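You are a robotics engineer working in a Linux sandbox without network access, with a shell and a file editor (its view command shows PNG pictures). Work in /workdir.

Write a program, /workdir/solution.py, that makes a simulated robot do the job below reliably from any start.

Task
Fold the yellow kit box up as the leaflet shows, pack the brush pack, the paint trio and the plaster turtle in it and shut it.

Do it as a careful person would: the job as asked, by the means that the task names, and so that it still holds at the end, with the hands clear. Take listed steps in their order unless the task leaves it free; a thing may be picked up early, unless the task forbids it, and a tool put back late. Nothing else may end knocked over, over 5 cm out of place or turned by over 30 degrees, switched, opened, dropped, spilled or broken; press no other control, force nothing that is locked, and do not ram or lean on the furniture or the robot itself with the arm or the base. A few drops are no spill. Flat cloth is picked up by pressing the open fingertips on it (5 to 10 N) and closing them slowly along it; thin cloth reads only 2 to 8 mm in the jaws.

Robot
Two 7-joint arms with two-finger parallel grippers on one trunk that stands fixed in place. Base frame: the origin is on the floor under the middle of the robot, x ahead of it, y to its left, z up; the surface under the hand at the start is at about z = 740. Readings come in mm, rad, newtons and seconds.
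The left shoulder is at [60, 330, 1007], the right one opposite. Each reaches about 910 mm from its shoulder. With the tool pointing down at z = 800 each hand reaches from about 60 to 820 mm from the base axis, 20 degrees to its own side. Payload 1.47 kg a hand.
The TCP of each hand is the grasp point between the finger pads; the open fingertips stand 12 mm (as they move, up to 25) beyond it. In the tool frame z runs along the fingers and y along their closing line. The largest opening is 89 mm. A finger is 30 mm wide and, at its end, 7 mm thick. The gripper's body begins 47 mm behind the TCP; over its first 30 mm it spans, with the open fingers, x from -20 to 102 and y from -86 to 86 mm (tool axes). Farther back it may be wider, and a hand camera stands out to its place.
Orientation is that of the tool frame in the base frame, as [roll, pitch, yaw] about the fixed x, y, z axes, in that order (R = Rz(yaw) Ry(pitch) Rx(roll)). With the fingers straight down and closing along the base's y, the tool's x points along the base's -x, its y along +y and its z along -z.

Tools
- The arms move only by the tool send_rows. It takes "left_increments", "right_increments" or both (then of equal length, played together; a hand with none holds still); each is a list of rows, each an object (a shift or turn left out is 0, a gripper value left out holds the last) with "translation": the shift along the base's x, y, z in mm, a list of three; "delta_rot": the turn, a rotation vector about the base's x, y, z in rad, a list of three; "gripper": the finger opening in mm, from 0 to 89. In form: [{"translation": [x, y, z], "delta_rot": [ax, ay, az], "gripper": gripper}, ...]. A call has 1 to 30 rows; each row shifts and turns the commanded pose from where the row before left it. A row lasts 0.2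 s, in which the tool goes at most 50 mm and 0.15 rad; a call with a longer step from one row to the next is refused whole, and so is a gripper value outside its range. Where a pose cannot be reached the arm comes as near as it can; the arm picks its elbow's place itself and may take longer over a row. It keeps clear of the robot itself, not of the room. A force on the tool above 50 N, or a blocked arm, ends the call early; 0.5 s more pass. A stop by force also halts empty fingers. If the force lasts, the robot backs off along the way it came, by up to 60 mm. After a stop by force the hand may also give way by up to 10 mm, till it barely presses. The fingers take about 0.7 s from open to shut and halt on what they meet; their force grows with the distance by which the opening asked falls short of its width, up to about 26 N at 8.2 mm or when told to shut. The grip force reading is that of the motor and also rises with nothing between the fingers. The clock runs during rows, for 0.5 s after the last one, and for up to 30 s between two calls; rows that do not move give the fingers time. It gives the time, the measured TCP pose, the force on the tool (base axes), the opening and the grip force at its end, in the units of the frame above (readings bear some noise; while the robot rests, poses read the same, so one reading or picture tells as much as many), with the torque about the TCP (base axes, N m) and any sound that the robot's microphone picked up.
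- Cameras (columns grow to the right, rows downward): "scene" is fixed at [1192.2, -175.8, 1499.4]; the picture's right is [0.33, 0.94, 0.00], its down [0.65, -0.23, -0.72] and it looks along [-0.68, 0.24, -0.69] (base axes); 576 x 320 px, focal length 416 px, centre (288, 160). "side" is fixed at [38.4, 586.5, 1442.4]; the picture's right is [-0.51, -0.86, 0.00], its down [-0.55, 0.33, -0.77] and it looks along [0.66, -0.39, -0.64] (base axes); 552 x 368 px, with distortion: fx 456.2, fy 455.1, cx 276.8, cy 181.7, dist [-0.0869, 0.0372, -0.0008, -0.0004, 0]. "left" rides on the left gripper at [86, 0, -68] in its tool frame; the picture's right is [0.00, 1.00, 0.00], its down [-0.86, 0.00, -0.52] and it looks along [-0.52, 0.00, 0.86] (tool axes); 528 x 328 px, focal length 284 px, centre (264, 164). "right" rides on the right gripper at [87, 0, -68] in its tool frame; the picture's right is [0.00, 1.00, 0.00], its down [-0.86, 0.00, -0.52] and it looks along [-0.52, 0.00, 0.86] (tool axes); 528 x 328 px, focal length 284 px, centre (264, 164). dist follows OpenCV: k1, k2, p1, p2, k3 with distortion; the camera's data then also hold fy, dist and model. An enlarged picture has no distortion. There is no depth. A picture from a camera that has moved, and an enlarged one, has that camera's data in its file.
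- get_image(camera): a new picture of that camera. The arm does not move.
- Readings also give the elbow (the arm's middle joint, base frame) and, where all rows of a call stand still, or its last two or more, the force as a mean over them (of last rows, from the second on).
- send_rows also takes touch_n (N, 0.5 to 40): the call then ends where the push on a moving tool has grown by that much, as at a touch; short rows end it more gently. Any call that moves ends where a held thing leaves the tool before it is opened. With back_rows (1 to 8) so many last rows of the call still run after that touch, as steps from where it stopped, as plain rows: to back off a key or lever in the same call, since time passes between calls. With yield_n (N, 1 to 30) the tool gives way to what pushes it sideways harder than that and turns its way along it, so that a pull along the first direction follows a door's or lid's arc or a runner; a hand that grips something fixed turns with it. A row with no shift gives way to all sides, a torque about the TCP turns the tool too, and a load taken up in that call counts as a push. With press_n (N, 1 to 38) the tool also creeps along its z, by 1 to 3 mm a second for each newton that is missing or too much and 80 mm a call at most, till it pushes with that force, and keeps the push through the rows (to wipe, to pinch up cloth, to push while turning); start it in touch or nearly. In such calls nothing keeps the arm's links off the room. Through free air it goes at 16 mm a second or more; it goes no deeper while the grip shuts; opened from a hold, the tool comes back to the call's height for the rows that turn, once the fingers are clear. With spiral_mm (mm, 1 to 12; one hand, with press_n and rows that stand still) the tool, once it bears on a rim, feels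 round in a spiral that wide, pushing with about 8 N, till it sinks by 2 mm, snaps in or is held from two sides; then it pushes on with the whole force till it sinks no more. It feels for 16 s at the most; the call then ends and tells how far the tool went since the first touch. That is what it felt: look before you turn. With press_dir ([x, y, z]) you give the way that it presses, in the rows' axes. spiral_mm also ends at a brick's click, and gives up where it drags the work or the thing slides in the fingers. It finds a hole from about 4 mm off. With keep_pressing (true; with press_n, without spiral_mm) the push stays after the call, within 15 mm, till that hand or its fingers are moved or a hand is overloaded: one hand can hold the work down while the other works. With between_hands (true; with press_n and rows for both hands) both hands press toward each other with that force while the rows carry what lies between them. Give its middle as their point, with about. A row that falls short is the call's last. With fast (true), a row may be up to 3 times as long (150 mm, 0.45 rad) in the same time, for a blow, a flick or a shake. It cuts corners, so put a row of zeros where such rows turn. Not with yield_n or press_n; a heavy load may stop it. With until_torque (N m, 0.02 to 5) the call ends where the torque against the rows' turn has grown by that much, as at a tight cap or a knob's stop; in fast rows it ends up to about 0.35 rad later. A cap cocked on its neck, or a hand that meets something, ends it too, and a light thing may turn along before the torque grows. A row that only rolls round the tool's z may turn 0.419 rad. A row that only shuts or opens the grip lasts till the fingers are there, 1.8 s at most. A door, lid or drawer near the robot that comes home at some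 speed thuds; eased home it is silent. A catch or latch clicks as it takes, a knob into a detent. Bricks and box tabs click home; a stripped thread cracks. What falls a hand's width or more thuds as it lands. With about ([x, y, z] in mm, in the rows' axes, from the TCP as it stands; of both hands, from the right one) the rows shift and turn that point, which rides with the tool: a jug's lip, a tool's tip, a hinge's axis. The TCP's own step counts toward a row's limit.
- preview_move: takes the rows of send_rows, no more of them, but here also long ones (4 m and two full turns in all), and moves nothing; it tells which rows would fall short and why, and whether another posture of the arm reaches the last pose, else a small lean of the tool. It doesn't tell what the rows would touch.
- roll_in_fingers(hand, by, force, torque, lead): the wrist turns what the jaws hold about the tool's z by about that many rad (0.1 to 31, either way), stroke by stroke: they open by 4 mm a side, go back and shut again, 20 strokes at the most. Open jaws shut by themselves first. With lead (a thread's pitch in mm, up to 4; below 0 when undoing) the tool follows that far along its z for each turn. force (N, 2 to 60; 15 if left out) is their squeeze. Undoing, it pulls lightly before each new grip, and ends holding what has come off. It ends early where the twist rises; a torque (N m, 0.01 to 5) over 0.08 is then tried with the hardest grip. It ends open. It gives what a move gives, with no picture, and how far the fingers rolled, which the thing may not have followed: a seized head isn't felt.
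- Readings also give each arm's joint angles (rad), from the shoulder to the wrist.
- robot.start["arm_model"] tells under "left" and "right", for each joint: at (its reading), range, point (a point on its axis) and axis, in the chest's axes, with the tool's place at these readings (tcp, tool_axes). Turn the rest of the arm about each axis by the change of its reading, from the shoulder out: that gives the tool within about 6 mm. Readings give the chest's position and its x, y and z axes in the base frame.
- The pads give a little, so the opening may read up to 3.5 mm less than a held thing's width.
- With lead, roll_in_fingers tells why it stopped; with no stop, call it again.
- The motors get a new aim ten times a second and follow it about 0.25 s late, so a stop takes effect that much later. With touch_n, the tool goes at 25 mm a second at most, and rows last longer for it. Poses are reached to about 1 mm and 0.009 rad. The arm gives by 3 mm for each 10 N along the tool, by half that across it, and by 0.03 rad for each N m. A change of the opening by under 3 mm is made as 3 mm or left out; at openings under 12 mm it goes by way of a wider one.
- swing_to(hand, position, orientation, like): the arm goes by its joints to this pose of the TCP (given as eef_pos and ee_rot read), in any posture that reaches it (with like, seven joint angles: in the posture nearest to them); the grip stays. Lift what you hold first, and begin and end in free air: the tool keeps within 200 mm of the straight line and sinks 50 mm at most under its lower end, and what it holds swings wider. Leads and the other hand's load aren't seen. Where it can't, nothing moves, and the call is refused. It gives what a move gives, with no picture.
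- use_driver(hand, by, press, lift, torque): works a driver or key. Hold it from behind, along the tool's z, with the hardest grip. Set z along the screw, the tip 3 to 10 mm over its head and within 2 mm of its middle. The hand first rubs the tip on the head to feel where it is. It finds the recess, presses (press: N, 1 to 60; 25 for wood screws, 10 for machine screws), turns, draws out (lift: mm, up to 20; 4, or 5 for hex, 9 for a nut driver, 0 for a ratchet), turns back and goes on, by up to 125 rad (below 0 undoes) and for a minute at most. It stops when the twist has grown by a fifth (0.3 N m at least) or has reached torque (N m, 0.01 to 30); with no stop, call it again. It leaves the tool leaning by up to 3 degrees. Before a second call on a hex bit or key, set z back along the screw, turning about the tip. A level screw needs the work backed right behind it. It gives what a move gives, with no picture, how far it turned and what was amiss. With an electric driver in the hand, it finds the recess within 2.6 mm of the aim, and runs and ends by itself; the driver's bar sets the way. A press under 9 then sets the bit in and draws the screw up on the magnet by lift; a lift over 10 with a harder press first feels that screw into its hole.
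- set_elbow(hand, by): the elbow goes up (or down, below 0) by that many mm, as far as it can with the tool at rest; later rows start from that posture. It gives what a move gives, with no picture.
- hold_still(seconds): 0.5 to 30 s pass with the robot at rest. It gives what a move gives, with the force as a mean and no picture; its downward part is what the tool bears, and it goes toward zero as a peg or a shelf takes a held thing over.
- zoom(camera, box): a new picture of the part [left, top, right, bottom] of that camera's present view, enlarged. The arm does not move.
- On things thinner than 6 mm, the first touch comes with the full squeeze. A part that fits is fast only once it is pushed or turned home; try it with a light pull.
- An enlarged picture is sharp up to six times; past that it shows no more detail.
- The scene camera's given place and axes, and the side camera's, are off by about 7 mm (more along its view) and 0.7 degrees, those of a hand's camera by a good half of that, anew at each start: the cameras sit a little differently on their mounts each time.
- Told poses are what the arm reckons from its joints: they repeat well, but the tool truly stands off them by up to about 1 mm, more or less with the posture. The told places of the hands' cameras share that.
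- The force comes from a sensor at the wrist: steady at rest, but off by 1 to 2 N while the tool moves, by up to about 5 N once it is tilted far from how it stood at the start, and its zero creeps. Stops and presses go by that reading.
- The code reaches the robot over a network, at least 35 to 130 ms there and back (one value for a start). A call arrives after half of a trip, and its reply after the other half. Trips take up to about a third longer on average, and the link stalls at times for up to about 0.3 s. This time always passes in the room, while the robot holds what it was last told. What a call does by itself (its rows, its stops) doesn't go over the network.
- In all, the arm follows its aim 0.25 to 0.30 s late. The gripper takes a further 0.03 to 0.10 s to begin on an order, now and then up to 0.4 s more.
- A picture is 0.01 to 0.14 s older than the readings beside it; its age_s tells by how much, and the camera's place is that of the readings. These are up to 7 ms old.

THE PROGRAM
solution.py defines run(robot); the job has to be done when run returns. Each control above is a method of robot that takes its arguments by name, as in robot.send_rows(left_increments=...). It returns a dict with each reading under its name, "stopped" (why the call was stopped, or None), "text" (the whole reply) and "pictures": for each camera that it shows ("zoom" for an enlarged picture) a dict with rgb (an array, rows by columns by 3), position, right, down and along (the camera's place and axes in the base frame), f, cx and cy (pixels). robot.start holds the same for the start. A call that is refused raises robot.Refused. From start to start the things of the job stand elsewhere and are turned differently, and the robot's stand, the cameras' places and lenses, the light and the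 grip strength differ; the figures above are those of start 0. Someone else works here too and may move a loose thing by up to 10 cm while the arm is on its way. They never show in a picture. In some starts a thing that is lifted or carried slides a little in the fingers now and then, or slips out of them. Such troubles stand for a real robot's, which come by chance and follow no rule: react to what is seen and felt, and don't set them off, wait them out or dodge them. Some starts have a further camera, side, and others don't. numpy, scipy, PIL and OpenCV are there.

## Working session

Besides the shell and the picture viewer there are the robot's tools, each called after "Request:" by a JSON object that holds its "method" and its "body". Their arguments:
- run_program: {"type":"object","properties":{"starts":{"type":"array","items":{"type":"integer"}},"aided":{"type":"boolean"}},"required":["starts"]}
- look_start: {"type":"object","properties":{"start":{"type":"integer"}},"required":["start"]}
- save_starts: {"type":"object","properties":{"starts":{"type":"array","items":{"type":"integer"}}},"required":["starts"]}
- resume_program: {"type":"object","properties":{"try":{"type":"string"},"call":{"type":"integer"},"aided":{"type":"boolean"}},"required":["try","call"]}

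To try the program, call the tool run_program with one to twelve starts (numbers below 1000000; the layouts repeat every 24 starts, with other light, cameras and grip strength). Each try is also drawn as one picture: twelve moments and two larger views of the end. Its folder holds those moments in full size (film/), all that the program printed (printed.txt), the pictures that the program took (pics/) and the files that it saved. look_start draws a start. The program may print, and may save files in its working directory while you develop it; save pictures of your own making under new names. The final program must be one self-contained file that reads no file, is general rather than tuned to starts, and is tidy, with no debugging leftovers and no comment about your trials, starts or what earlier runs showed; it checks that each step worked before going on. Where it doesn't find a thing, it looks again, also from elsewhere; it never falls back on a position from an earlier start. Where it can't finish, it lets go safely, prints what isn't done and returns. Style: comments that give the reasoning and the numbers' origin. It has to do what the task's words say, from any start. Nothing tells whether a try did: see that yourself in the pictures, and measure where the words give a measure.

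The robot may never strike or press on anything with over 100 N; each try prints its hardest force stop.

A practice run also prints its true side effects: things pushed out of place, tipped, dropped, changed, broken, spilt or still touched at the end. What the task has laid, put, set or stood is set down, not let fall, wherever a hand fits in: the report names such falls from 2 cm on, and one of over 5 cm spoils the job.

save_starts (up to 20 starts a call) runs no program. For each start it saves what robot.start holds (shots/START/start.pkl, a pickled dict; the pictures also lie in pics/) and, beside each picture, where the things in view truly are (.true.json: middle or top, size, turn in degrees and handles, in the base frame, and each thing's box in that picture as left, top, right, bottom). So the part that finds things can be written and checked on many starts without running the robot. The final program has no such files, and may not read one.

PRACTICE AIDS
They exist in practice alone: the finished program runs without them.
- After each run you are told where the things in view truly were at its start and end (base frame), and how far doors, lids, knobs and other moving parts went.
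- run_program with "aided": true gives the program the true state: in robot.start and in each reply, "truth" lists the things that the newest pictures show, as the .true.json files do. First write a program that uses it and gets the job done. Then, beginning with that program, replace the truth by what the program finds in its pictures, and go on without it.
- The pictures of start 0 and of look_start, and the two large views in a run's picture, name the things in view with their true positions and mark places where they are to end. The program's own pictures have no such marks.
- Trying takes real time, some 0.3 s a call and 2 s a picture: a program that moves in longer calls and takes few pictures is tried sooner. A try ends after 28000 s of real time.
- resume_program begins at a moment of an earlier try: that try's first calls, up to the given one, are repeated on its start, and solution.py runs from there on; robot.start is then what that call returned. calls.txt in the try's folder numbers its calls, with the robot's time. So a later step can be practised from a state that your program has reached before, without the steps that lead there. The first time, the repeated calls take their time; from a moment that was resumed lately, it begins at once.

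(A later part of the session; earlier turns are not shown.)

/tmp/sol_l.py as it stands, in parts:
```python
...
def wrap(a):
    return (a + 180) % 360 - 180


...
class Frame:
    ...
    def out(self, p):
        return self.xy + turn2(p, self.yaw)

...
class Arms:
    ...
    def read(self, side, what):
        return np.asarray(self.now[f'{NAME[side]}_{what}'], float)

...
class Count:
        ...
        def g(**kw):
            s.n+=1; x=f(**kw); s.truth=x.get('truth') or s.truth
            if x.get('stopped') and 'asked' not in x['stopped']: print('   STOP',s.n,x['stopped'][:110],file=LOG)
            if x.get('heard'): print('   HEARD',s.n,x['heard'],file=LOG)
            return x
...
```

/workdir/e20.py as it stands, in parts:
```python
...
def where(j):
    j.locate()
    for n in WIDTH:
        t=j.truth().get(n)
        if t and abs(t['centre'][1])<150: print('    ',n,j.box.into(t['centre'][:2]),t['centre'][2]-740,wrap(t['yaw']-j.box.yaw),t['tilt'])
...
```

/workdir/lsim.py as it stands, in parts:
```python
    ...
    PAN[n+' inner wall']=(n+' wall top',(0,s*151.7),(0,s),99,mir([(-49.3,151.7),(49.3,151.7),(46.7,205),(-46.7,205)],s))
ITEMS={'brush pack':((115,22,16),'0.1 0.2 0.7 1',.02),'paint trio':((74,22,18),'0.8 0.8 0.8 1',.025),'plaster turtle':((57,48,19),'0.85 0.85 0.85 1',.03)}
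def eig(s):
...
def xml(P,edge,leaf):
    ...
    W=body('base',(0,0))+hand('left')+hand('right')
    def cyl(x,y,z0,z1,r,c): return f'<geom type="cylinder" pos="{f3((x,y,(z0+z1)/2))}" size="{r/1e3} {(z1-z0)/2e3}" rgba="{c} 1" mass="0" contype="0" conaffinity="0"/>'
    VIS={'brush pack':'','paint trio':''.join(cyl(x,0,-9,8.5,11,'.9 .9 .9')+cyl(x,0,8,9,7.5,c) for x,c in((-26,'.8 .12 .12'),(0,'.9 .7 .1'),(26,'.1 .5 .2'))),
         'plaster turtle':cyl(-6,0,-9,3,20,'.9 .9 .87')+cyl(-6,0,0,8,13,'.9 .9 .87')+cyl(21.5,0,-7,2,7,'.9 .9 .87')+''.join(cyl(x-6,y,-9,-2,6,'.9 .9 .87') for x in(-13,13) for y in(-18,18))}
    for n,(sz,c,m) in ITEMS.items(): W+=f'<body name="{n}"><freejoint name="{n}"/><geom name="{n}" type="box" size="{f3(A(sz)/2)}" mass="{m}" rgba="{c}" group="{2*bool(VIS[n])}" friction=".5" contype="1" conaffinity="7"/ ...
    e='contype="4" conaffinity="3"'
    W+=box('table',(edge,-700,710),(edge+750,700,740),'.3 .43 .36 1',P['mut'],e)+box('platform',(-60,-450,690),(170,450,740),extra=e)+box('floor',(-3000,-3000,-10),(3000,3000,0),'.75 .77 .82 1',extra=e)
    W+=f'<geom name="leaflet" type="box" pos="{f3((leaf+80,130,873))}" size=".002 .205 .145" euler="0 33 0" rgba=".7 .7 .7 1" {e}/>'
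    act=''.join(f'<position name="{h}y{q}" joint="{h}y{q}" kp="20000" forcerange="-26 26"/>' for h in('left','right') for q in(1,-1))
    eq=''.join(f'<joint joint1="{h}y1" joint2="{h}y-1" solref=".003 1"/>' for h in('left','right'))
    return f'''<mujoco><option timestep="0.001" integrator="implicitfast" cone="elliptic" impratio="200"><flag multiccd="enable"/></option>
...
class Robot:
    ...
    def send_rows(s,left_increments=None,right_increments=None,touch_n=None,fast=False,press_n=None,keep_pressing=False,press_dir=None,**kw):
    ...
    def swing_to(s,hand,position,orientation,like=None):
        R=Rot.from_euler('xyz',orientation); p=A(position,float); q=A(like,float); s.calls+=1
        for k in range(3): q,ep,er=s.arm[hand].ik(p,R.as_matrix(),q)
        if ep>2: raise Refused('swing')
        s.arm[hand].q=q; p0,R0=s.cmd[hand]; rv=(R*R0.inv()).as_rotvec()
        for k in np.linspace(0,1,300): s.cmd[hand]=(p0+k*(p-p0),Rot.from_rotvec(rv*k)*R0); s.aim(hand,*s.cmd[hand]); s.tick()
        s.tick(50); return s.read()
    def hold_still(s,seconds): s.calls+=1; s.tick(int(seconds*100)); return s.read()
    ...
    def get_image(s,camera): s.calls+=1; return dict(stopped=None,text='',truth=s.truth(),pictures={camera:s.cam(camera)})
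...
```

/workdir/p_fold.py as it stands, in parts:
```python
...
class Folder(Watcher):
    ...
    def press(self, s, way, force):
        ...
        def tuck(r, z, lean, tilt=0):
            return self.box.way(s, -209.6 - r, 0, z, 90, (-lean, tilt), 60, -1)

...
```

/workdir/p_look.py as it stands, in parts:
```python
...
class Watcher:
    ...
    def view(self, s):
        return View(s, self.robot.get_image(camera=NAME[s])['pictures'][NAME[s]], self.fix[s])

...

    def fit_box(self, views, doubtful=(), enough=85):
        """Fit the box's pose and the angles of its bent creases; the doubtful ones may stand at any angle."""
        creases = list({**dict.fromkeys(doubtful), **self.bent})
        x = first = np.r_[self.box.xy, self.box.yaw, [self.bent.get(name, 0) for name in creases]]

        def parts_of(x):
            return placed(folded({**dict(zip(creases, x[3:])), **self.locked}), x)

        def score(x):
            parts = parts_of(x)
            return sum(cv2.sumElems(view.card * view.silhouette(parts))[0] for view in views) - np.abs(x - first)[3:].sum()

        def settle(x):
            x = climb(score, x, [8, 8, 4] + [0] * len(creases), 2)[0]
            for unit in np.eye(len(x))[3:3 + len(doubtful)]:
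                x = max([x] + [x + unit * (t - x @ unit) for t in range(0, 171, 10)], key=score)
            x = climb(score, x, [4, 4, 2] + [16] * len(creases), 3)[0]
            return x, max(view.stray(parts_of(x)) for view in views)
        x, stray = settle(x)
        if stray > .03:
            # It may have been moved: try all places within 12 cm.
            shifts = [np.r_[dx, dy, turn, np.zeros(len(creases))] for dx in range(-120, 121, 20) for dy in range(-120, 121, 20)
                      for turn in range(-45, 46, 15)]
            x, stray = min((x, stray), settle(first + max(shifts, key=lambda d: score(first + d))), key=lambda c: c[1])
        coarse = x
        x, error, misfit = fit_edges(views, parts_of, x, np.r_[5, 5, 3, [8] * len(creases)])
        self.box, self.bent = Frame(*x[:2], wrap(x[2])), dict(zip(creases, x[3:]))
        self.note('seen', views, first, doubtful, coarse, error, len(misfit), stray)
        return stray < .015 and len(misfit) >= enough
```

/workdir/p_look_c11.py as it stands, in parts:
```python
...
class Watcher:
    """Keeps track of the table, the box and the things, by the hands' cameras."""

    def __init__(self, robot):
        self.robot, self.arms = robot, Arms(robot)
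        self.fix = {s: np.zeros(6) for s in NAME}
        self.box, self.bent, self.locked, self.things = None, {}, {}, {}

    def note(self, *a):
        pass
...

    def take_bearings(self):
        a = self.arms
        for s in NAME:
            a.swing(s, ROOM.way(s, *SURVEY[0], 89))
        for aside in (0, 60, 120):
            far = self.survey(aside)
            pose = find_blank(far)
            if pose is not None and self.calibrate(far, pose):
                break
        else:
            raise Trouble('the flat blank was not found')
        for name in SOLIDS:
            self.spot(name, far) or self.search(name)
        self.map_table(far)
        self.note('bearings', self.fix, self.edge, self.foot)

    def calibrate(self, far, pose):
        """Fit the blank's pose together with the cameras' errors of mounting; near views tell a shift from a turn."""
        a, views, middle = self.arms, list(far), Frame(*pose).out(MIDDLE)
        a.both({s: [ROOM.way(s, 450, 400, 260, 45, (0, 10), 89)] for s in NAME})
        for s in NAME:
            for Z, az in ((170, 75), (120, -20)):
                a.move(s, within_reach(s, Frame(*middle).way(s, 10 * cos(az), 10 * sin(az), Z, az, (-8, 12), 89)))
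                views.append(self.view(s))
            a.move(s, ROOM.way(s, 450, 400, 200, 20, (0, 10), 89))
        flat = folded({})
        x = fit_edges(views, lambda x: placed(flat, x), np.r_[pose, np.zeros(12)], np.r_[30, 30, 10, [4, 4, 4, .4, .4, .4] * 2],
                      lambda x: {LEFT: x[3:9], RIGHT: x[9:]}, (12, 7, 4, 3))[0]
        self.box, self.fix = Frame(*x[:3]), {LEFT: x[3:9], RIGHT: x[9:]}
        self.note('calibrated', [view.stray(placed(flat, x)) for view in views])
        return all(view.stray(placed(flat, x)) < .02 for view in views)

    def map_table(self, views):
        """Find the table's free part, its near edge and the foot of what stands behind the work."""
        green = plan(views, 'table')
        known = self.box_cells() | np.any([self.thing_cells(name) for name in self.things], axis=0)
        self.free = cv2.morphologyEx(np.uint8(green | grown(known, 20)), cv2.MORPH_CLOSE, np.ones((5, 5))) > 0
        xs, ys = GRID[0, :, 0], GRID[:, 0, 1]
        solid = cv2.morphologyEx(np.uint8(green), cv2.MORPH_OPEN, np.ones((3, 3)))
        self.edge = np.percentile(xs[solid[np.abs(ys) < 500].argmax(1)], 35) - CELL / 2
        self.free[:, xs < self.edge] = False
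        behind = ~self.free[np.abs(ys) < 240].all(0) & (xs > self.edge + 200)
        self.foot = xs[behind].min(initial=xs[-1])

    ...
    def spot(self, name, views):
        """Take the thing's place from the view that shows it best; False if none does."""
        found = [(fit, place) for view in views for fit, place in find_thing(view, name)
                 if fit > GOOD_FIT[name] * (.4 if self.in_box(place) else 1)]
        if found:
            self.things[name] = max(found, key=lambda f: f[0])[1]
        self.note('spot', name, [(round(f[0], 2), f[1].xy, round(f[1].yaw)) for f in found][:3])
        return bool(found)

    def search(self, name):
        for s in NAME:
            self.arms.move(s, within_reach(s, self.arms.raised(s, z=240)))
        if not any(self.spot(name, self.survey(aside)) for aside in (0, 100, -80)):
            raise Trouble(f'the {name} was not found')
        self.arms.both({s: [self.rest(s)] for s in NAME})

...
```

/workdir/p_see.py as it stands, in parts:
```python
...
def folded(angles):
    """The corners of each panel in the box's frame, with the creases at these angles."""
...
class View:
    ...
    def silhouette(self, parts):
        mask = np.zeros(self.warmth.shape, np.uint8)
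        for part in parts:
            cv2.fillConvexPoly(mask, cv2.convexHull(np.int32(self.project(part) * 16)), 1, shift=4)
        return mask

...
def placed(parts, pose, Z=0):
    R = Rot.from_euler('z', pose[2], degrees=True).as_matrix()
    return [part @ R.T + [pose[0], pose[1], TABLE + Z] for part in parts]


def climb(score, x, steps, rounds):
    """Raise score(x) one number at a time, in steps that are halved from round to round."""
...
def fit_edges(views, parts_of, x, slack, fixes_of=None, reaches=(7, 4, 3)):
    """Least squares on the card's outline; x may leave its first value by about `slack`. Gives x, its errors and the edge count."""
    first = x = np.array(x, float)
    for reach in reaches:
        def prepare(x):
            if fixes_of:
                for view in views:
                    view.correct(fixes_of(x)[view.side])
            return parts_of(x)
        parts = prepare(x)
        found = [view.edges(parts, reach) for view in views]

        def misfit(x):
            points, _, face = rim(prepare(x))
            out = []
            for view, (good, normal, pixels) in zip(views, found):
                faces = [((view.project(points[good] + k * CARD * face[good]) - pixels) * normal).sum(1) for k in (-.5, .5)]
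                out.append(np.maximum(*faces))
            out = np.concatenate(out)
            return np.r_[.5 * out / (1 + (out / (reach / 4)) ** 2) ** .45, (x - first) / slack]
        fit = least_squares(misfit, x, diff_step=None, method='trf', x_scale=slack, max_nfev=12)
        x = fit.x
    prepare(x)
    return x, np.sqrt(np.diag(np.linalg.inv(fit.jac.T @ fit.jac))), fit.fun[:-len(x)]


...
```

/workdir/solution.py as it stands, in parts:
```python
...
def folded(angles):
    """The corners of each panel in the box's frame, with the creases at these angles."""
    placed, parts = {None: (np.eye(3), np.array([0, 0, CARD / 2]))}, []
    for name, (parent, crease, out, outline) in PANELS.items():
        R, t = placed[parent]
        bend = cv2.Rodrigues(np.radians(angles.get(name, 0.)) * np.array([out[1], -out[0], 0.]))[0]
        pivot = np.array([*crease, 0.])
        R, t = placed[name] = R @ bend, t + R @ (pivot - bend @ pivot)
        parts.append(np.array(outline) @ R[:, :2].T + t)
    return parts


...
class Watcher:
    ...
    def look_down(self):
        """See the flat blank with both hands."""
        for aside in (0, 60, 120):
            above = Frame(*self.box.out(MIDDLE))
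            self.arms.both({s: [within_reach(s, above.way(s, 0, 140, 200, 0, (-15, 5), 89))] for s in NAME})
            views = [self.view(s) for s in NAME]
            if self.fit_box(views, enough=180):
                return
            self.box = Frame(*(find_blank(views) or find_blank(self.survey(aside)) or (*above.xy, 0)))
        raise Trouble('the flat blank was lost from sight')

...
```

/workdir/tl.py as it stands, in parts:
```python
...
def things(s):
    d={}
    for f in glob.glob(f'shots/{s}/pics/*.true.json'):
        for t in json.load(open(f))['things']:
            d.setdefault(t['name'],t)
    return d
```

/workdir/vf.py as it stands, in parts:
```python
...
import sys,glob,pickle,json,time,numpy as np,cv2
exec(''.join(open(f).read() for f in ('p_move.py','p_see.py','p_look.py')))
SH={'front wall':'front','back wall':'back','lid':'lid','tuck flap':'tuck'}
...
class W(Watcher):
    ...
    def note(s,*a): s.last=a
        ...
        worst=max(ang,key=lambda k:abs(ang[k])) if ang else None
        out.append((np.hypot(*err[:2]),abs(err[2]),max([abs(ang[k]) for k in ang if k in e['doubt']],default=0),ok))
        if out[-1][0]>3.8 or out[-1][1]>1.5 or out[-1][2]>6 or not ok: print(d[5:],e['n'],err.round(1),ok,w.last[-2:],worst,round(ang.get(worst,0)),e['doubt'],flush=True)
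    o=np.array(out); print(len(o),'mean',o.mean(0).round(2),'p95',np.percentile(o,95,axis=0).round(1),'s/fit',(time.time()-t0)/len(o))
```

```bash
cd /workdir && python3 - <<'E'
s=open('p_look.py').read()
i=s.index('    def fit_box(')
s=s[:i]+'''    def fit_box(self, views, doubtful=(), enough=80):
        """Fit the box's pose and the angles of its bent creases, of which the doubtful ones may stand at any angle.

        Gives False, and keeps the old belief, where the pictures don't bear the fit out.
        """
        creases = list({**dict.fromkeys(doubtful), **self.bent})
        first = np.r_[self.box.xy, self.box.yaw, [self.bent.get(name, 0) for name in creases]]
        loose = np.arange(len(creases)) < len(doubtful)

        def parts_of(x):
            return placed(folded({**dict(zip(creases, x[3:])), **self.locked}), x)

        def score(x):
            parts = parts_of(x)
            return sum(cv2.sumElems(view.card * view.silhouette(parts))[0] for view in views) - np.abs(x - first)[3:].sum()

        def settle(x, steps):
            for unit in np.eye(len(x))[3:3 + len(doubtful)]:
                x = max([x] + [x + unit * (t - x @ unit) for t in range(0, 171, 10)], key=score)
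            x = climb(score, x, np.r_[4, 4, 2, steps], 3)[0]
            x, misfit = fit_edges(views, parts_of, x, np.r_[5, 5, 3, [8] * len(creases)])
            stray = max(view.stray(parts_of(x)) for view in views)
            # A right fit has many points of its outline on edges in the picture, and no table showing through it.
            return (np.abs(misfit) < .3).sum() * (1 - 40 * stray), x, len(misfit), stray
        near = climb(score, first, [8, 8, 4] + [0] * len(creases), 2)[0]
        fits = [settle(first, 16 * loose), settle(near, 16 * loose), settle(near, [16] * len(creases))]
        if max(fit[0] for fit in fits) < enough:
            # Someone may have moved it: try all places within 12 cm.
            shifts = [np.r_[dx, dy, turn, np.zeros(len(creases))] for dx in range(-120, 121, 20) for dy in range(-120, 121, 20)
                      for turn in range(-45, 46, 15)]
            far = climb(score, first + max(shifts, key=lambda d: score(first + d)), [8, 8, 4] + [0] * len(creases), 2)[0]
            fits += [settle(far, 16 * loose), settle(far, [16] * len(creases))]
        merit, x, count, stray = max(fits, key=lambda fit: fit[0])
        if merit >= enough:
            self.box, self.bent = Frame(*x[:2], wrap(x[2])), dict(zip(creases, x[3:]))
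        self.note('seen', views, first, doubtful, x, [round(f[0]) for f in fits], count, stray)
        return merit >= enough
'''
open('p_look.py','w').write(s)
s=open('p_see.py').read()
s=s.replace("    return x, np.sqrt(np.diag(np.linalg.inv(fit.jac.T @ fit.jac))), fit.fun[:-len(x)]","    return x, fit.fun[:-len(x)]")
s=s.replace("Gives x, its errors and the edge count.","Gives x and the misfits.")
open('p_see.py','w').write(s)
s=open('vf.py').read()
s=s.replace("w.last[-2:]","w.last[-3:]").replace("default=0),ok))","default=0),ok,max(w.last[-3]),np.argmax(w.last[-3])))").replace("'s/fit'","'merit',np.percentile(o[:,4],[0,1,5,50]),np.bincount(o[:,5].astype(int)),'s/fit'")
open('vf.py','w').write(s)
E
timeout 570 python3 vf.py 061 063
```

```text
061_start72 204 [-1.5 -1.2  0.4] True ([129, 129, 140], 162, np.float64(0.0020215633423180594)) ('back ear', -1) 12 (('front ear', -1), ('back ear', -1))
061_start84 162 [-0.8 -3.   0.1] True ([126, 126, 124], 159, np.float64(0.0015261693150193016)) ('back ear', -1) 12 (('front ear', -1), ('back ear', -1))
063_start105 172 [ 1.3 -2.5 -0.9] False ([77, 77, 77, 77, 77], 100, np.float64(0.0018724568794785928)) back 3 ()
063_start78 192 [-1.1 -1.2 -0.5] True ([136, 117, 142], 166, np.float64(0.001657620177462866)) ('front ear', -1) -27 (('front ear', -1), ('back ear', -1))
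063_start83 137 [ 2.3 -2.1 -0.8] False ([77, 77, 77, 77, 77], 103, np.float64(0.0020360879028294603)) back 2 ()
063_start83 306 [ 8.1 24.2 -4.7] False ([-33, -19, 68, -1, -1], 117, np.float64(0.008064240560396377)) front -1 ()
359 mean [  1.76   0.3    0.86   0.99 170.08   0.46] p95 [  3.    0.7   3.    1.  261.2   2. ] merit [ 68.  80.  88. 166.] [272  10  77] s/fit 0.6544407669216146
```

```bash
cd /workdir && for f in move see look fold pack run; do cp p_$f.py p_${f}_c12.py; done
cat > p_move.py <<'E'
"""Fold the yellow kit box as its leaflet shows, pack the three things in it and shut it.

The blank is first slid square before the robot, with its lid toward it. From then on one hand holds the work
while the other folds. Folded card springs back, so each crease is bent well past the angle that it is to keep.
After each fold a model of the blank is fitted to a picture of a hand's camera: that tells where the box now
stands and whether the fold has stayed.

Units are mm, degrees and newtons. In the box's frame X runs from the middle of its floor to the front wall, away
from the robot, Y runs to the robot's left and Z is the height over the table. Moves on the right are the mirror
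images of those on the left.
"""
import re

import cv2
import numpy as np
from scipy.optimize import least_squares
from scipy.spatial.transform import Rotation as Rot

LEFT, RIGHT = 1, -1
NAME = {LEFT: 'left', RIGHT: 'right'}
SHOULDER = {s: np.array([60., s * 330]) for s in NAME}
TABLE = 740.
CARD = 1.8  # the card's thickness


class Trouble(Exception):
    """A step could not be done."""


def cos(a):
    return np.cos(np.radians(a))


def sin(a):
    return np.sin(np.radians(a))


def wrap(a):
    return (a + 180) % 360 - 180


def turned(v, a):
    return np.asarray(v, float) @ np.array([[cos(a), sin(a)], [-sin(a), cos(a)]])


def unit(v):
    return v / np.linalg.norm(v)


# ---------------------------------------------------------------------------------------------------- moving
#
# Folding is done with the fingertips, not with the TCP, so a way point is [x, y, z, az, lean x, lean y, g, pad]:
#   x, y, z  the place of the fingertips;
#   az       the heading of the hand's camera; at 0 it is ahead of the hand and the fingers close along y;
#   lean     the way in which the hand leans from upright, as a level vector whose length is the angle;
#   g        the opening;
#   pad      0 to place the point between the fingertips, 1 or -1 to place the one or the other pad.
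UP = np.eye(8)[2]


def fingertip(g):
    """How far the fingertips stand beyond the TCP: they swing on 55 mm links, from 12 mm when open to 25 mm."""
    return np.sqrt(55 ** 2 - (g / 2 - 9) ** 2) - 29.8


def tip_offset(way):
    return [0, way[7] * way[6] / 2, fingertip(way[6])]


def tcp_of(way):
    R = Rot.from_rotvec(np.radians([-way[5], way[4], 0])) * Rot.from_euler('xz', [180, way[3]], degrees=True)
    return way[:3] - R.apply(tip_offset(way)), R


def within_reach(s, way):
    """Lean the hand back toward its shoulder where it must: upright it reaches 720 mm, and 4.6 mm more a degree."""
    out = way[:2] - SHOULDER[s]
    needed = min((np.linalg.norm(out) - 705 + .25 * max(way[2] - TABLE - 70, 0)) / 4.6, 25)
    way[4:6] -= unit(out) * max(needed + way[4:6] @ unit(out), 0)
    return way


class Frame:
    """A place and a heading on the table."""

    def __init__(self, x=0., y=0., yaw=0.):
        self.xy, self.yaw = np.array([x, y], float), float(yaw)

    @property
    def pose(self):
        return np.r_[self.xy, self.yaw]

    def out(self, p):
        return self.xy + turned(p, self.yaw)

    def into(self, p):
        return turned(p - self.xy, -self.yaw)

    def way(self, s, X, Y, Z, az=0, lean=(0, 0), g=0, pad=0):
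        """A way point, given for the left hand in this frame, for hand s in the base frame."""
        return np.array([*self.out([X, s * Y]), TABLE + Z, s * az + self.yaw,
                         *turned([lean[0], s * lean[1]], self.yaw), g, s * pad])


ROOM = Frame()


class Arms:
    """Takes the hands along way points. `at` holds each hand's last way point, `aim` its commanded TCP pose."""

    def __init__(self, robot):
        self.robot, self.now = robot, robot.start
        self.at, self.aim, self.heard, self.amiss = {}, {}, '', ''
        for s in NAME:
            self.at[s] = np.array([0, 0, 0, s * 45, 0, 0, self.read(s, 'grip_width'), 0.])
            self.resync(s)

    def read(self, s, what):
        return np.asarray(self.now[f'{NAME[s]}_{what}'], float)

    def pose(self, s):
        return self.read(s, 'eef_pos'), Rot.from_euler('xyz', self.read(s, 'ee_rot'))

    def measured(self, s):
        """The way point at which the hand truly stands."""
        p, R = self.pose(s)
        way = self.at[s].copy()
        up = -R.apply([0, 0, 1])
        way[4:6] = up[:2] * np.degrees(np.arccos(np.clip(up[2], -1, 1))) / max(np.hypot(*up[:2]), 1e-9)
        x = (Rot.from_rotvec(np.radians([way[5], -way[4], 0])) * R).apply([1, 0, 0])
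        way[3] += wrap(np.degrees(np.arctan2(x[1], x[0])) - way[3])
        way[:3] = p + R.apply(tip_offset(way))
        return way

    def resync(self, s):
        self.at[s], self.aim[s] = self.measured(s), self.pose(s)
        self.at[s][6] += 1e-6  # a stop may have halted the fingers: this has the next row order the opening anew

    def take(self, reply):
        self.now = reply
        self.heard += reply.get('heard', '')
        self.amiss = reply['stopped'] or '; '.join(f'{key}: {value}' for key, value in reply.items() if 'reach' in key)

    def send(self, rows, **options):
        self.take(self.robot.send_rows(**{NAME[s] + '_increments': rows[s] for s in rows}, **options))

    def wait(self, seconds):
        self.take(self.robot.hold_still(seconds=seconds))

    def row(self, s, way):
        p, R = tcp_of(way)
        row = {'translation': (p - self.aim[s][0]).tolist(), 'delta_rot': (R * self.aim[s][1].inv()).as_rotvec().tolist()}
        if way[6] != self.at[s][6]:
            row['gripper'] = round(float(way[6]), 2)
        self.at[s], self.aim[s] = way, (p, R)
        return row

    def tracks(self, paths, step):
        """Cut the paths into rows of `step` mm and 8 degrees at most; a row may have 50 mm and 8.6 degrees."""
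        def fine(ways):
            poses = [tcp_of(way) for way in ways]
            return np.abs(ways[1, 3:6] - ways[0, 3:6]).max() < 30 and all(
                np.linalg.norm(q[0] - p[0]) <= step + .01 and np.degrees((q[1] * p[1].inv()).magnitude()) <= 8.01
                for p, q in zip(poses, poses[1:]))
        tracks = {s: [self.at[s]] for s in paths}
        for ways in zip(*paths.values()):
            cuts, n = None, 0
            while cuts is None or not all(map(fine, cuts)):
                n += 1
                cuts = [np.linspace(tracks[s][-1], way, n + 1) for s, way in zip(paths, ways)]
            for s, cut in zip(paths, cuts):
                tracks[s] += list(cut[1:])
        return {s: track[1:] for s, track in tracks.items()}

    def go(self, paths, step=45, carrying=False, **options):
        """Play paths of equal length for one hand or both; False if they were cut short, with the reason in `amiss`."""
        tracks = self.tracks(paths, step)
        count = len(next(iter(tracks.values())))
        for done in range(0, count, 30):
            try:
                self.send({s: [self.row(s, way) for way in track[done:done + 30]] for s, track in tracks.items()}, **options)
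            except self.robot.Refused:
                for s in paths:
                    self.resync(s)
                raise
            if self.amiss:
                # A stop sets the commanded poses of both hands to the measured ones.
                for s in NAME if self.now['stopped'] else paths:
                    self.resync(s)
                if carrying or 'held thing' not in self.amiss:
                    return False
                # Card that slides off the fingers counts as a lost load: go on with the row that was broken off.
                done += max(int(re.search(r'row (\d+)', self.amiss).group(1)) - 1, 1)
                return done >= count or self.go({s: track[done:] for s, track in tracks.items()}, step + 1, **options)
        return True

    def both(self, paths, **options):
        if not self.go(paths, **options):
            raise Trouble(f'a move was cut short ({self.amiss})')

    def move(self, s, *ways, **options):
        self.both({s: ways}, **options)

    def swing(self, s, way):
        """Go by the joints into a posture with the elbow up and no joint near its limit."""
        p, R = tcp_of(way)
        self.take(self.robot.swing_to(hand=NAME[s], position=p.tolist(), orientation=R.as_euler('xyz').tolist(),
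                                      like=[0, -.2, 0, 1.9, 0, 1.3, 0]))
        self.at[s][3] = way[3]
        self.resync(s)

    def lift_off(self, *sides):
        """End a press. It has shifted the commanded pose, so the hand rises by plain rows and is read again."""
        self.send({s: [{'translation': [0, 0, 12]}] * 2 for s in sides})
        for s in sides:
            self.resync(s)

    def shifted(self, s, dz=0, Z=None, g=None):
        """The hand's way point, raised by dz or brought to height Z, and with opening g."""
        way = self.at[s].copy()
        way[2] = way[2] + dz if Z is None else TABLE + Z
        way[6] = way[6] if g is None else min(g, 89)
        return way
E
cat > p_see.py <<'E'


# ---------------------------------------------------------------------------------------------------- shapes

def mirrored(outline, sx, sy):
    return [(sx * X, sy * Y) for X, Y in outline]


def panels():
    """The flat blank, as measured off pictures of it: name -> (parent, a point on the crease, the way out, outline)."""
    def whole(half):
        return half + mirrored(half, 1, -1)[::-1]
    ear = [(54.4, 88.5), (54.4, 131.5), (58, 135.3), (90.5, 135.3), (105, 111), (106.3, 88.5)]
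    wing = [(-109.5, 82.5), (-111, 91), (-120, 105), (-134, 118), (-153, 129.4), (-188, 129.4), (-204.2, 82.5)]
    table = {'base': (None, (0, 0), (1, 0), whole([(-52, 90.8), (52, 90.8)])),
             'front': ('base', (52, 0), (1, 0), whole([(52, 88.5), (107.2, 88.5), (107.2, 10.5), (99, 6)])),
             'back': ('base', (-52, 0), (-1, 0), whole([(-108.2, 88.5), (-52, 88.5)])),
             'lid': ('back', (-108.2, 0), (-1, 0), whole([(-209.6, 82.5), (-108.2, 82.5)])),
             'tuck': ('lid', (-209.6, 0), (-1, 0), whole([(-209.6, 78), (-240, 78), (-252, 73), (-260, 58)]))}
    for s in NAME:
        # A side wall is double: the outer wall, a narrow top, and the inner wall whose tabs lock in the floor.
        for name, parent, Y, outline in (
                ('front ear', 'front', 88.5, ear),
                ('back ear', 'back', 88.5, mirrored(ear, -1, 1)),
                ('wing', 'lid', 82.5, wing),
                ('outer', 'base', 90.8, [(-52, 90.8), (52, 90.8), (52, 146.8), (-52, 146.8)]),
                ('top', ('outer', s), 146.8, [(-49.5, 146.8), (49.5, 146.8), (49.5, 151.7), (-49.5, 151.7)]),
                ('inner', ('top', s), 151.7, [(-49.3, 151.7), (49.3, 151.7), (46.7, 205.3), (-46.7, 205.3)])):
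            table[name, s] = parent, (0, s * Y), (0, s), mirrored(outline, 1, s)
    return table


PANELS = panels()
MIDDLE = np.array([-42., 0.])  # of the smallest circle round the flat blank, which is 226 mm in radius


def folded(angles):
    """The corners of each panel in the box's frame, with the creases at these angles."""
    motions, parts = {None: (np.eye(3), np.array([0, 0, CARD / 2]))}, []
    for name, (parent, crease, out, outline) in PANELS.items():
        R, t = motions[parent]
        bend = cv2.Rodrigues(np.radians(angles.get(name, 0.)) * np.array([out[1], -out[0], 0.]))[0]
        pivot = np.array([*crease, 0.])
        R, t = motions[name] = R @ bend, t + R @ (pivot - bend @ pivot)
        parts.append(np.array(outline) @ R[:, :2].T + t)
    return parts


FLAT = folded({})


def placed(parts, pose):
    R = Rot.from_euler('z', pose[2], degrees=True).as_matrix()
    return [part @ R.T + [pose[0], pose[1], TABLE] for part in parts]


def rim_weights():
    """Points every 5 mm along the panels' edges, with a way along the edge and one across, as weights on the corners."""
    rows, first = [], 0
    total = sum(len(panel[3]) for panel in PANELS.values())
    for *_, outline in PANELS.values():
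        corner = np.eye(total)[first:first + len(outline)]
        first += len(outline)
        for i in range(len(outline)):
            length = np.linalg.norm(np.subtract(outline[i], outline[i - 1]))
            along = (corner[i] - corner[i - 1]) / length
            rows += [[corner[i - 1] + d * along, along, corner[i] - corner.mean(0)] for d in np.arange(3, length - 2.5, 5)]
    return np.swapaxes(rows, 0, 1)


RIM = rim_weights()


def rim(parts):
    """Points on the panels' edges, the edges' directions and the panels' normals."""
    points, along, across = RIM @ np.vstack(parts)
    face = np.cross(along, across)
    return points, along, face / np.linalg.norm(face, axis=1, keepdims=True)


def ring(X, Y, Z, a, b):
    t = np.arange(0, 360, 30)
    return np.c_[X + a * cos(t), Y + b * sin(t), np.full(12, Z)]


def ball(X, Y, Z, a, b, c):
    return np.vstack([ring(X, Y, Z + c * sin(t), a * cos(t), b * cos(t)) for t in (-35, 0, 35, 70)])


# The things as convex parts, each long along its X: a blue pack of 115 x 22 x 16 mm, three joined pots with
# coloured lids, 74 x 22 x 18 mm, and a white turtle of 57 x 48 x 19 mm with its shell, head and legs.
BRUSH, PAINT, TURTLE = 'brush pack', 'paint trio', 'plaster turtle'
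SOLIDS = {BRUSH: [np.array([(X, Y, Z) for X in (-57.5, 57.5) for Y in (-11, 11) for Z in (0, 16)])],
          PAINT: [np.vstack([ring(X, 0, 0, 10, 10), ring(X, 0, 18, 11, 11)]) for X in (-26, 0, 26)],
          TURTLE: [ball(0, 0, 8, 22, 19, 11), ball(27.5, 0, 7, 7.5, 6.5, 6)]
          + [ball(X, Y, 4, 6, 6, 4) for X in (-13, 13) for Y in (-18, 18)]}


# ---------------------------------------------------------------------------------------------------- seeing

class View:
    """A picture of a hand's camera, sorted into colours. `fix` mends the camera's told place (mm) and axes (degrees)."""

    def __init__(self, side, picture, fix):
        self.side, self.picture = side, picture
        self.correct(fix)
        rgb = picture['rgb'].astype(np.float32)
        self.warmth = 2 * rgb[..., 0] - rgb[..., 1] - rgb[..., 2]  # high on the card, in light and in shade
        # Ratios of the channels don't change with the brightness; the bounds leave room for a colour cast.
        R, G, B = cv2.split(cv2.GaussianBlur(rgb, (0, 0), .7) + 4)
        r, b = np.log(R / G), np.log(B / G)
        self.lit, dim = R + G + B > 130, R + G + B > 65
        self.yellow = dim & (b < -.6) & (r > .02) & (r < .55)
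        self.table = self.lit & (r + b < -.2) & (r < -.05) & (r > -.5) & (b > -.45) & (b < .02)  # a dull green
        self.blue = (B > 40) & (b > .35) & (r < -.25)
        self.red = (R > 50) & (r > .65)
        self.green = dim & (r < -.55) & (b < -.25)
        shade = np.median(G[self.table]) if self.table.sum() > 500 else 110
        self.white = (np.abs(r + b) < .3) & (r > -.12) & (r < .2) & (R > 1.1 * shade)
        # What a pixel says for card: 1 if yellow, -1 if table, little if it is something that may hide card.
        self.card = np.float32(1.3 * self.yellow - .7 * self.table - .3 * (self.lit | self.yellow))

    def correct(self, fix):
        axes = np.column_stack([self.picture[key] for key in ('right', 'down', 'along')])
        self.eye = self.picture['position'] + axes @ fix[:3]
        self.axes = axes @ Rot.from_rotvec(np.radians(fix[3:])).as_matrix()
        self.f, self.centre = self.picture['f'], np.array([self.picture['cx'], self.picture['cy']]) - .5

    def project(self, points):
        p = (points - self.eye) @ self.axes
        return self.centre + self.f * p[..., :2] / np.maximum(p[..., 2:], 10)

    def cast(self, pixel, Z):
        ray = self.axes @ np.r_[(pixel - self.centre) / self.f, 1]
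        return self.eye + ray * (TABLE + Z - self.eye[2]) / min(ray[2], -1e-6)

    def silhouette(self, parts):
        mask = np.zeros(self.warmth.shape, np.uint8)
        for part in parts:
            cv2.fillConvexPoly(mask, cv2.convexHull(np.int32(self.project(part) * 16)), 1, shift=4)
        return mask

    def stray(self, parts):
        """The share of the card's place in the picture that shows the bare table."""
        inside = cv2.erode(self.silhouette(parts), np.ones((5, 5))) > 0
        return (inside & self.table).sum() / (inside.sum() + 2000)

    def edges(self, parts, reach):
        """Find the card's outline within `reach` pixels of the model's: (which rim points, the way outward, the pixels)."""
        points, along, _ = rim(parts)
        pixels = self.project(points)
        normal = (self.project(points + along) - pixels)[:, ::-1] * [1, -1]
        normal /= np.linalg.norm(normal, axis=1, keepdims=True) + 1e-9

        def across(image, offsets):
            return sample(image, pixels[:, None] + normal[:, None] * np.asarray(offsets)[..., None])
        covered = across(self.silhouette(parts), [-5, -2.5, 2.5, 5])
        outline = np.abs(covered @ [1, 1, -1, -1]) == 2
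        normal *= np.where(covered[:, :2].sum(1) == 2, 1, -1)[:, None]
        offsets = np.arange(-reach, reach + .1, .5)
        drop = np.nan_to_num(across(self.warmth, offsets - 1) - across(self.warmth, offsets + 1))
        near_peak = np.abs(offsets - offsets[drop.argmax(1), None]) < 2
        weight = np.maximum(drop - .6 * drop.max(1, keepdims=True), 0) * near_peak
        at = weight @ offsets / (weight.sum(1) + 1e-9)
        yellow = across(self.yellow, at[:, None] + [-3, 3])
        good = outline & (drop.max(1) > 40) & (np.abs(at) < reach - .7) & (yellow[:, 0] > .5) & (yellow[:, 1] < .5)
        return good, normal[good], (pixels + normal * at[:, None])[good]


def sample(image, pixels):
    return cv2.remap(image.astype(np.float32), pixels.astype(np.float32), None, cv2.INTER_LINEAR, borderValue=np.nan)


def climb(score, x, steps, rounds):
    """Raise score(x) one number at a time, in steps that are halved from round to round. Gives x and its score."""
    x, best = np.array(x, float), score(x)
    for k in range(rounds):
        for _ in range(8):
            before = best
            for step in np.diag(steps)[np.nonzero(steps)] / 2 ** k:
                for other in (x + step, x - step):
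                    value = score(other)
                    if value > best:
                        x, best = other, value
                        break
            if best == before:
                break
    return x, best


def fit_edges(views, parts_of, x, slack, reaches=(7, 4, 3)):
    """Least squares on the card's outline; x may leave its first value by about `slack`. Gives x and the misfits."""
    first = x
    for reach in reaches:
        parts = parts_of(x)
        found = [view.edges(parts, reach) for view in views]

        def misfit(x):
            points, _, face = rim(parts_of(x))
            gaps = []
            for view, (good, normal, pixels) in zip(views, found):
                # The outline is made by whichever face of the card stands farther out.
                gaps.append(np.maximum(*[((view.project(points[good] + k * CARD * face[good]) - pixels) * normal).sum(1)
                                         for k in (-.5, .5)]))
            gap = np.concatenate(gaps)
            # Big gaps are false edges, and are damped.
            return np.r_[.5 * gap / (1 + (gap / (reach / 4)) ** 2) ** .45, (x - first) / slack]
        fit = least_squares(misfit, x, x_scale=slack, max_nfev=12)
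        x = fit.x
    return x, fit.fun[:-len(x)]


# A plan of the table's top, as far as the arms can reach, in cells of 4 mm.
CELL = 4
XS, YS = np.arange(150., 1100, CELL), np.arange(-700., 700, CELL)
GRID = np.dstack([*np.meshgrid(XS, YS), np.full((len(YS), len(XS)), TABLE)])


def plan(views, colour):
    """The cells that some view shows in this colour."""
    return np.any([sample(getattr(view, colour), view.project(GRID)) > .5 for view in views], axis=0)


def footprint(parts):
    mask = np.zeros(GRID.shape[:2], np.uint8)
    for part in parts:
        cv2.fillConvexPoly(mask, cv2.convexHull(np.int32((part[:, :2] - GRID[0, 0, :2]) / CELL * 16)), 1, shift=4)
    return mask > 0


def stencil(parts, yaw, n):
    """The footprint of the parts, turned by yaw, with n cells on each side of their origin."""
    return np.uint8(footprint(placed(parts, (XS[n], YS[n], yaw)))[:2 * n + 1, :2 * n + 1])


def grown(cells, mm):
    return cv2.distanceTransform(np.uint8(~cells), cv2.DIST_L2, 3) * CELL <= mm


def find_blank(views):
    """The frame of the flat blank, by trying every heading; None unless more than half of it shows."""
    n = 280 // CELL
    evidence = np.pad(np.float32(plan(views, 'yellow')) - plan(views, 'table'), n)
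    best, found = .6, None
    for yaw in range(-180, 180, 3):
        shape = np.float32(stencil(FLAT, yaw, n))
        _, score, _, (column, row) = cv2.minMaxLoc(cv2.matchTemplate(evidence, shape, cv2.TM_CCORR) / shape.sum())
        if score > best:
            best, found = score, Frame(XS[column], YS[row], yaw)
    return found


def find_thing(view, name):
    """Where the thing may lie in this view: a list of (how well its shape fits, up to about 1; its frame)."""
    # The search starts from patches of the thing's own colour and of a likely area (mm2): the brush pack's blue
    # with the print inside it, the red lid at one end of the paint trio, the turtle's white.
    if name == BRUSH:
        outlines = cv2.findContours(np.uint8(view.blue), cv2.RETR_EXTERNAL, cv2.CHAIN_APPROX_SIMPLE)[0]
        seed = cv2.drawContours(np.uint8(view.blue), outlines, -1, 1, cv2.FILLED)
        evidence, least, most = np.float32(seed) - (view.table | view.yellow) * (seed == 0), 700, 7000
    elif name == PAINT:
        seed = view.red
        evidence, least, most = np.float32(2 * (view.red | view.green) + .5 * view.white) - view.table, 50, 900
    else:
        seed = view.white
        evidence, least, most = np.float32(seed) - (view.table | view.yellow), 900, 4000

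    def score(pose):
        return cv2.sumElems(evidence * view.silhouette(placed(SOLIDS[name], pose)))[0]
    *_, stats, centres = cv2.connectedComponentsWithStats(cv2.morphologyEx(np.uint8(seed), cv2.MORPH_CLOSE, np.ones((3, 3))))
    found = []
    for count, centre in zip(stats[1:, cv2.CC_STAT_AREA], centres[1:]):
        spot = view.cast(centre, 12)
        area = count * ((spot - view.eye) @ view.axes[:, 2] / view.f) ** 2
        if not least < area < most or np.linalg.norm(spot - view.eye) > 900:
            continue
        lead = [26 if name == PAINT else 0, 0]
        guesses = [(*(spot[:2] + turned(lead, yaw)), yaw) for yaw in range(0, 180 if name == BRUSH else 360, 15)]
        guesses = sorted((climb(score, pose, [4, 4, 6], 1) for pose in guesses), key=lambda c: -c[1])[:3]
        pose, best = max((climb(score, pose, [2, 2, 4], 3) for pose, _ in guesses), key=lambda c: c[1])
        # A true thing stands by itself, with the table or the card all round it; one printed on the leaflet doesn't.
        shape = view.silhouette(placed(SOLIDS[name], pose))
        around = cv2.dilate(shape, np.ones((15, 15))) > cv2.dilate(shape, np.ones((5, 5)))
        if around.any():
            apart = np.maximum(view.table | view.yellow, .6 * (view.blue | ~view.lit))[around].mean()
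            found.append((best / shape.sum() * apart ** 2, Frame(*pose)))
    return found
E
cat > p_look.py <<'E'


# Way points from which the two hands' cameras together see the whole work place.
SURVEY = [(470, 280, 330, 0, (-22, 0)), (620, 300, 300, 0, (-40, 0)), (540, 230, 330, 90, (0, -8))]
# About half of what find_thing gives for each thing when it lies clear on the table.
GOOD_FIT = {BRUSH: .5, PAINT: .3, TURTLE: .6}


class Watcher:
    """Keeps track of the table, the box and the things, by the hands' cameras."""

    def __init__(self, robot):
        self.robot, self.arms = robot, Arms(robot)
        self.fix = {s: np.zeros(6) for s in NAME}
        self.free = self.edge = self.foot = None  # the table's free cells; x of its near edge and of the leaflet's foot
        self.box = None
        self.bent, self.locked = {}, {}  # crease -> angle: those that can still move, and those of locked walls
        self.things, self.inside = {}, {}  # name -> frame: in the room, and for what lies in the box, in the box

    def view(self, s):
        return View(s, self.robot.get_image(camera=NAME[s])['pictures'][NAME[s]], self.fix[s])

    def rest(self, *sides):
        self.arms.both({s: [ROOM.way(s, 430, 380, 230, 0, (0, 20))] for s in sides})

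    def survey(self, aside):
        views = []
        for X, Y, *others in SURVEY:
            self.arms.both({s: [ROOM.way(s, X - aside / 2, Y + aside, *others, 89)] for s in NAME})
            views += [self.view(s) for s in NAME]
        return views

    def take_bearings(self):
        for s in NAME:
            self.arms.swing(s, ROOM.way(s, *SURVEY[0], 89))
        for aside in (0, 60, 120):
            views = self.survey(aside)
            self.box = find_blank(views)
            if self.box and self.calibrate(views):
                break
        else:
            raise Trouble('the flat blank was not found')
        for name in SOLIDS:
            if not self.spot(name, views):
                self.search(name)
        self.map_table(views)
        self.note('bearings', self.fix, self.edge, self.foot)

    def calibrate(self, far):
        """Fit the blank's pose together with the cameras' errors of mounting, which are about 4 mm and 0.4 degrees."""
        a, views, middle = self.arms, list(far), Frame(*self.box.out(MIDDLE))
        a.both({s: [ROOM.way(s, 450, 400, 260, 45, (0, 10), 89)] for s in NAME})
        for s in NAME:
            # Near views with the camera on different sides tell a shifted camera from a turned one.
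            for Z, az in ((170, 75), (120, -20)):
                a.move(s, within_reach(s, middle.way(s, 10 * cos(az), 10 * sin(az), Z, az, (-8, 12), 89)))
                views.append(self.view(s))
            a.move(s, ROOM.way(s, 450, 400, 200, 20, (0, 10), 89))

        def parts_of(x):
            self.fix = {LEFT: x[3:9], RIGHT: x[9:]}
            for view in views:
                view.correct(self.fix[view.side])
            return placed(FLAT, x)
        slack = np.r_[30, 30, 10, [4, 4, 4, .4, .4, .4] * 2]
        x = fit_edges(views, parts_of, np.r_[self.box.pose, np.zeros(12)], slack, (12, 7, 4, 3))[0]
        self.box, parts = Frame(*x[:3]), parts_of(x)
        self.note('calibrated', [view.stray(parts) for view in views])
        return all(view.stray(parts) < .02 for view in views)

    def map_table(self, views):
        """Find the table's free part, its near edge and the foot of what stands behind the work."""
        green = plan(views, 'table')
        known = footprint(placed(FLAT, self.box.pose)) | np.any([self.cells(name) for name in SOLIDS], axis=0)
        self.free = cv2.morphologyEx(np.uint8(green | grown(known, 20)), cv2.MORPH_CLOSE, np.ones((5, 5))) > 0
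        # Where something lies on the edge the green begins later, so a low percentile of its beginnings is taken.
        solid = cv2.morphologyEx(np.uint8(green), cv2.MORPH_OPEN, np.ones((3, 3)))
        self.edge = np.percentile(XS[solid[np.abs(YS) < 500].argmax(1)], 35) - CELL / 2
        self.free[:, XS < self.edge] = False
        taken = ~self.free[np.abs(YS) < 240].all(0) & (XS > self.edge + 200)
        self.foot = XS[taken].min(initial=XS[-1])

    def cells(self, name):
        return footprint(placed(SOLIDS[name], self.things[name].pose))

    def in_box(self, place):
        return bool(self.locked) and (np.abs(self.box.into(place.xy)) < [52, 86]).all()

    def put(self, name, place):
        self.things[name] = place
        self.inside.pop(name, None)
        if self.in_box(place):
            self.inside[name] = Frame(*self.box.into(place.xy), place.yaw - self.box.yaw)

    def spot(self, name, views):
        """Take the thing's place from the view that shows it best; False if none does."""
        # In the box a thing lies in the shade and close to others, and there is nothing to mistake it for.
        found = [(fit, place) for view in views for fit, place in find_thing(view, name)
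                 if fit > GOOD_FIT[name] * (.4 if self.in_box(place) else 1)]
        if found:
            self.put(name, max(found, key=lambda f: f[0])[1])
        self.note('spot', name, [(round(f[0], 2), f[1].xy, round(f[1].yaw)) for f in found][:3])
        return bool(found)

    def search(self, name):
        for s in NAME:
            self.arms.move(s, within_reach(s, self.arms.shifted(s, Z=240)))
        if not any(self.spot(name, self.survey(aside)) for aside in (0, 100, -80)):
            raise Trouble(f'the {name} was not found')
        self.rest(*NAME)

    def look_down(self):
        """See the flat blank with both hands; where it isn't as expected, look for it all over the table."""
        for aside in (0, 60, 120):
            above = Frame(*self.box.out(MIDDLE))
            self.arms.both({s: [within_reach(s, above.way(s, 0, 140, 200, 0, (-15, 5), 89))] for s in NAME})
            views = [self.view(s) for s in NAME]
            if self.fit_box(views, enough=150):
                return
            self.box = find_blank(views) or find_blank(self.survey(aside)) or self.box
        raise Trouble('the flat blank was lost from sight')

    def look_from(self, s, ways, doubtful):
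        for way in ways:
            self.arms.move(s, within_reach(s, way))
            view = self.view(s)
            if self.fit_box([view], doubtful):
                return view
        raise Trouble('the box does not look as it should')

    def look(self, s, *doubtful, X=0):
        """See the box from the hand's own side, with the fingertips over the 209 mm of the upright lid and tuck."""
        places = (X, 170, 220), (X + 40, 190, 260), (X - 30, 220, 300)
        self.look_from(s, [self.box.way(s, *place, 90, g=89) for place in places], doubtful)

    def look_in(self, s):
        """See into the box from over its front wall; gives the view."""
        places = (0, 70, 235), (-15, 110, 270), (-30, 40, 310)
        return self.look_from(s, [self.box.way(s, *place, 0, (0, 10), 89) for place in places], ())

    def expect(self, crease, least):
        if self.bent[crease] < least:
            name = crease if isinstance(crease, str) else f'{crease[0]} on the {NAME[crease[1]]}'
            raise Trouble(f'the {name} is bent by {self.bent[crease]:.0f} degrees only')

    def fit_box(self, views, doubtful=(), enough=55):
        """Fit the box's pose and the angles of its bent creases, of which the doubtful ones may stand at any angle.

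        Gives False, and keeps the old belief, unless `enough` points of the outline bear the fit out.
        """
        creases = list({**dict.fromkeys(doubtful), **self.bent})
        first = np.r_[self.box.pose, [self.bent.get(crease, 0) for crease in creases]]
        none, every = np.zeros(len(creases)), np.ones(len(creases))
        some = np.arange(len(creases)) < len(doubtful)

        def parts_of(x):
            return placed(folded({**dict(zip(creases, x[3:])), **self.locked}), x)

        def score(x):
            parts = parts_of(x)
            return sum(cv2.sumElems(view.card * view.silhouette(parts))[0] for view in views) - np.abs(x - first)[3:].sum()

        def settle(x, loose):
            """Match the yellow area, then the edges. Table that shows through the model counts heavily against it."""
            for axis in np.eye(len(x))[3:3 + len(doubtful)]:
                x = max([x] + [x + axis * (t - x @ axis) for t in range(0, 171, 10)], key=score)
            x = climb(score, x, np.r_[4, 4, 2, 16 * loose], 3)[0]
            x, misfit = fit_edges(views, parts_of, x, np.r_[5, 5, 3, 8 * every])
            return (np.abs(misfit) < .3).sum() * (1 - 40 * max(view.stray(parts_of(x)) for view in views)), x

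        def slide(x):
            x = climb(score, x, np.r_[8, 8, 4, none], 2)[0]
            return [settle(x, some), settle(x, every)]
        fits = [settle(first, some)] + slide(first)
        if max(merit for merit, _ in fits) < enough:
            # Someone may have moved it by 10 cm.
            span = range(-120, 121, 20)
            fits += slide(max((first + np.r_[dx, dy, turn, none] for dx in span for dy in span for turn in range(-45, 46, 15)),
                              key=score))
        merit, x = max(fits, key=lambda fit: fit[0])
        if merit >= enough:
            self.box, self.bent = Frame(*x[:2], wrap(x[2])), dict(zip(creases, x[3:]))
        self.note('seen', views, first, doubtful, x, [round(f[0]) for f in fits], creases)
        return merit >= enough
E
```

```text
(no output)
```

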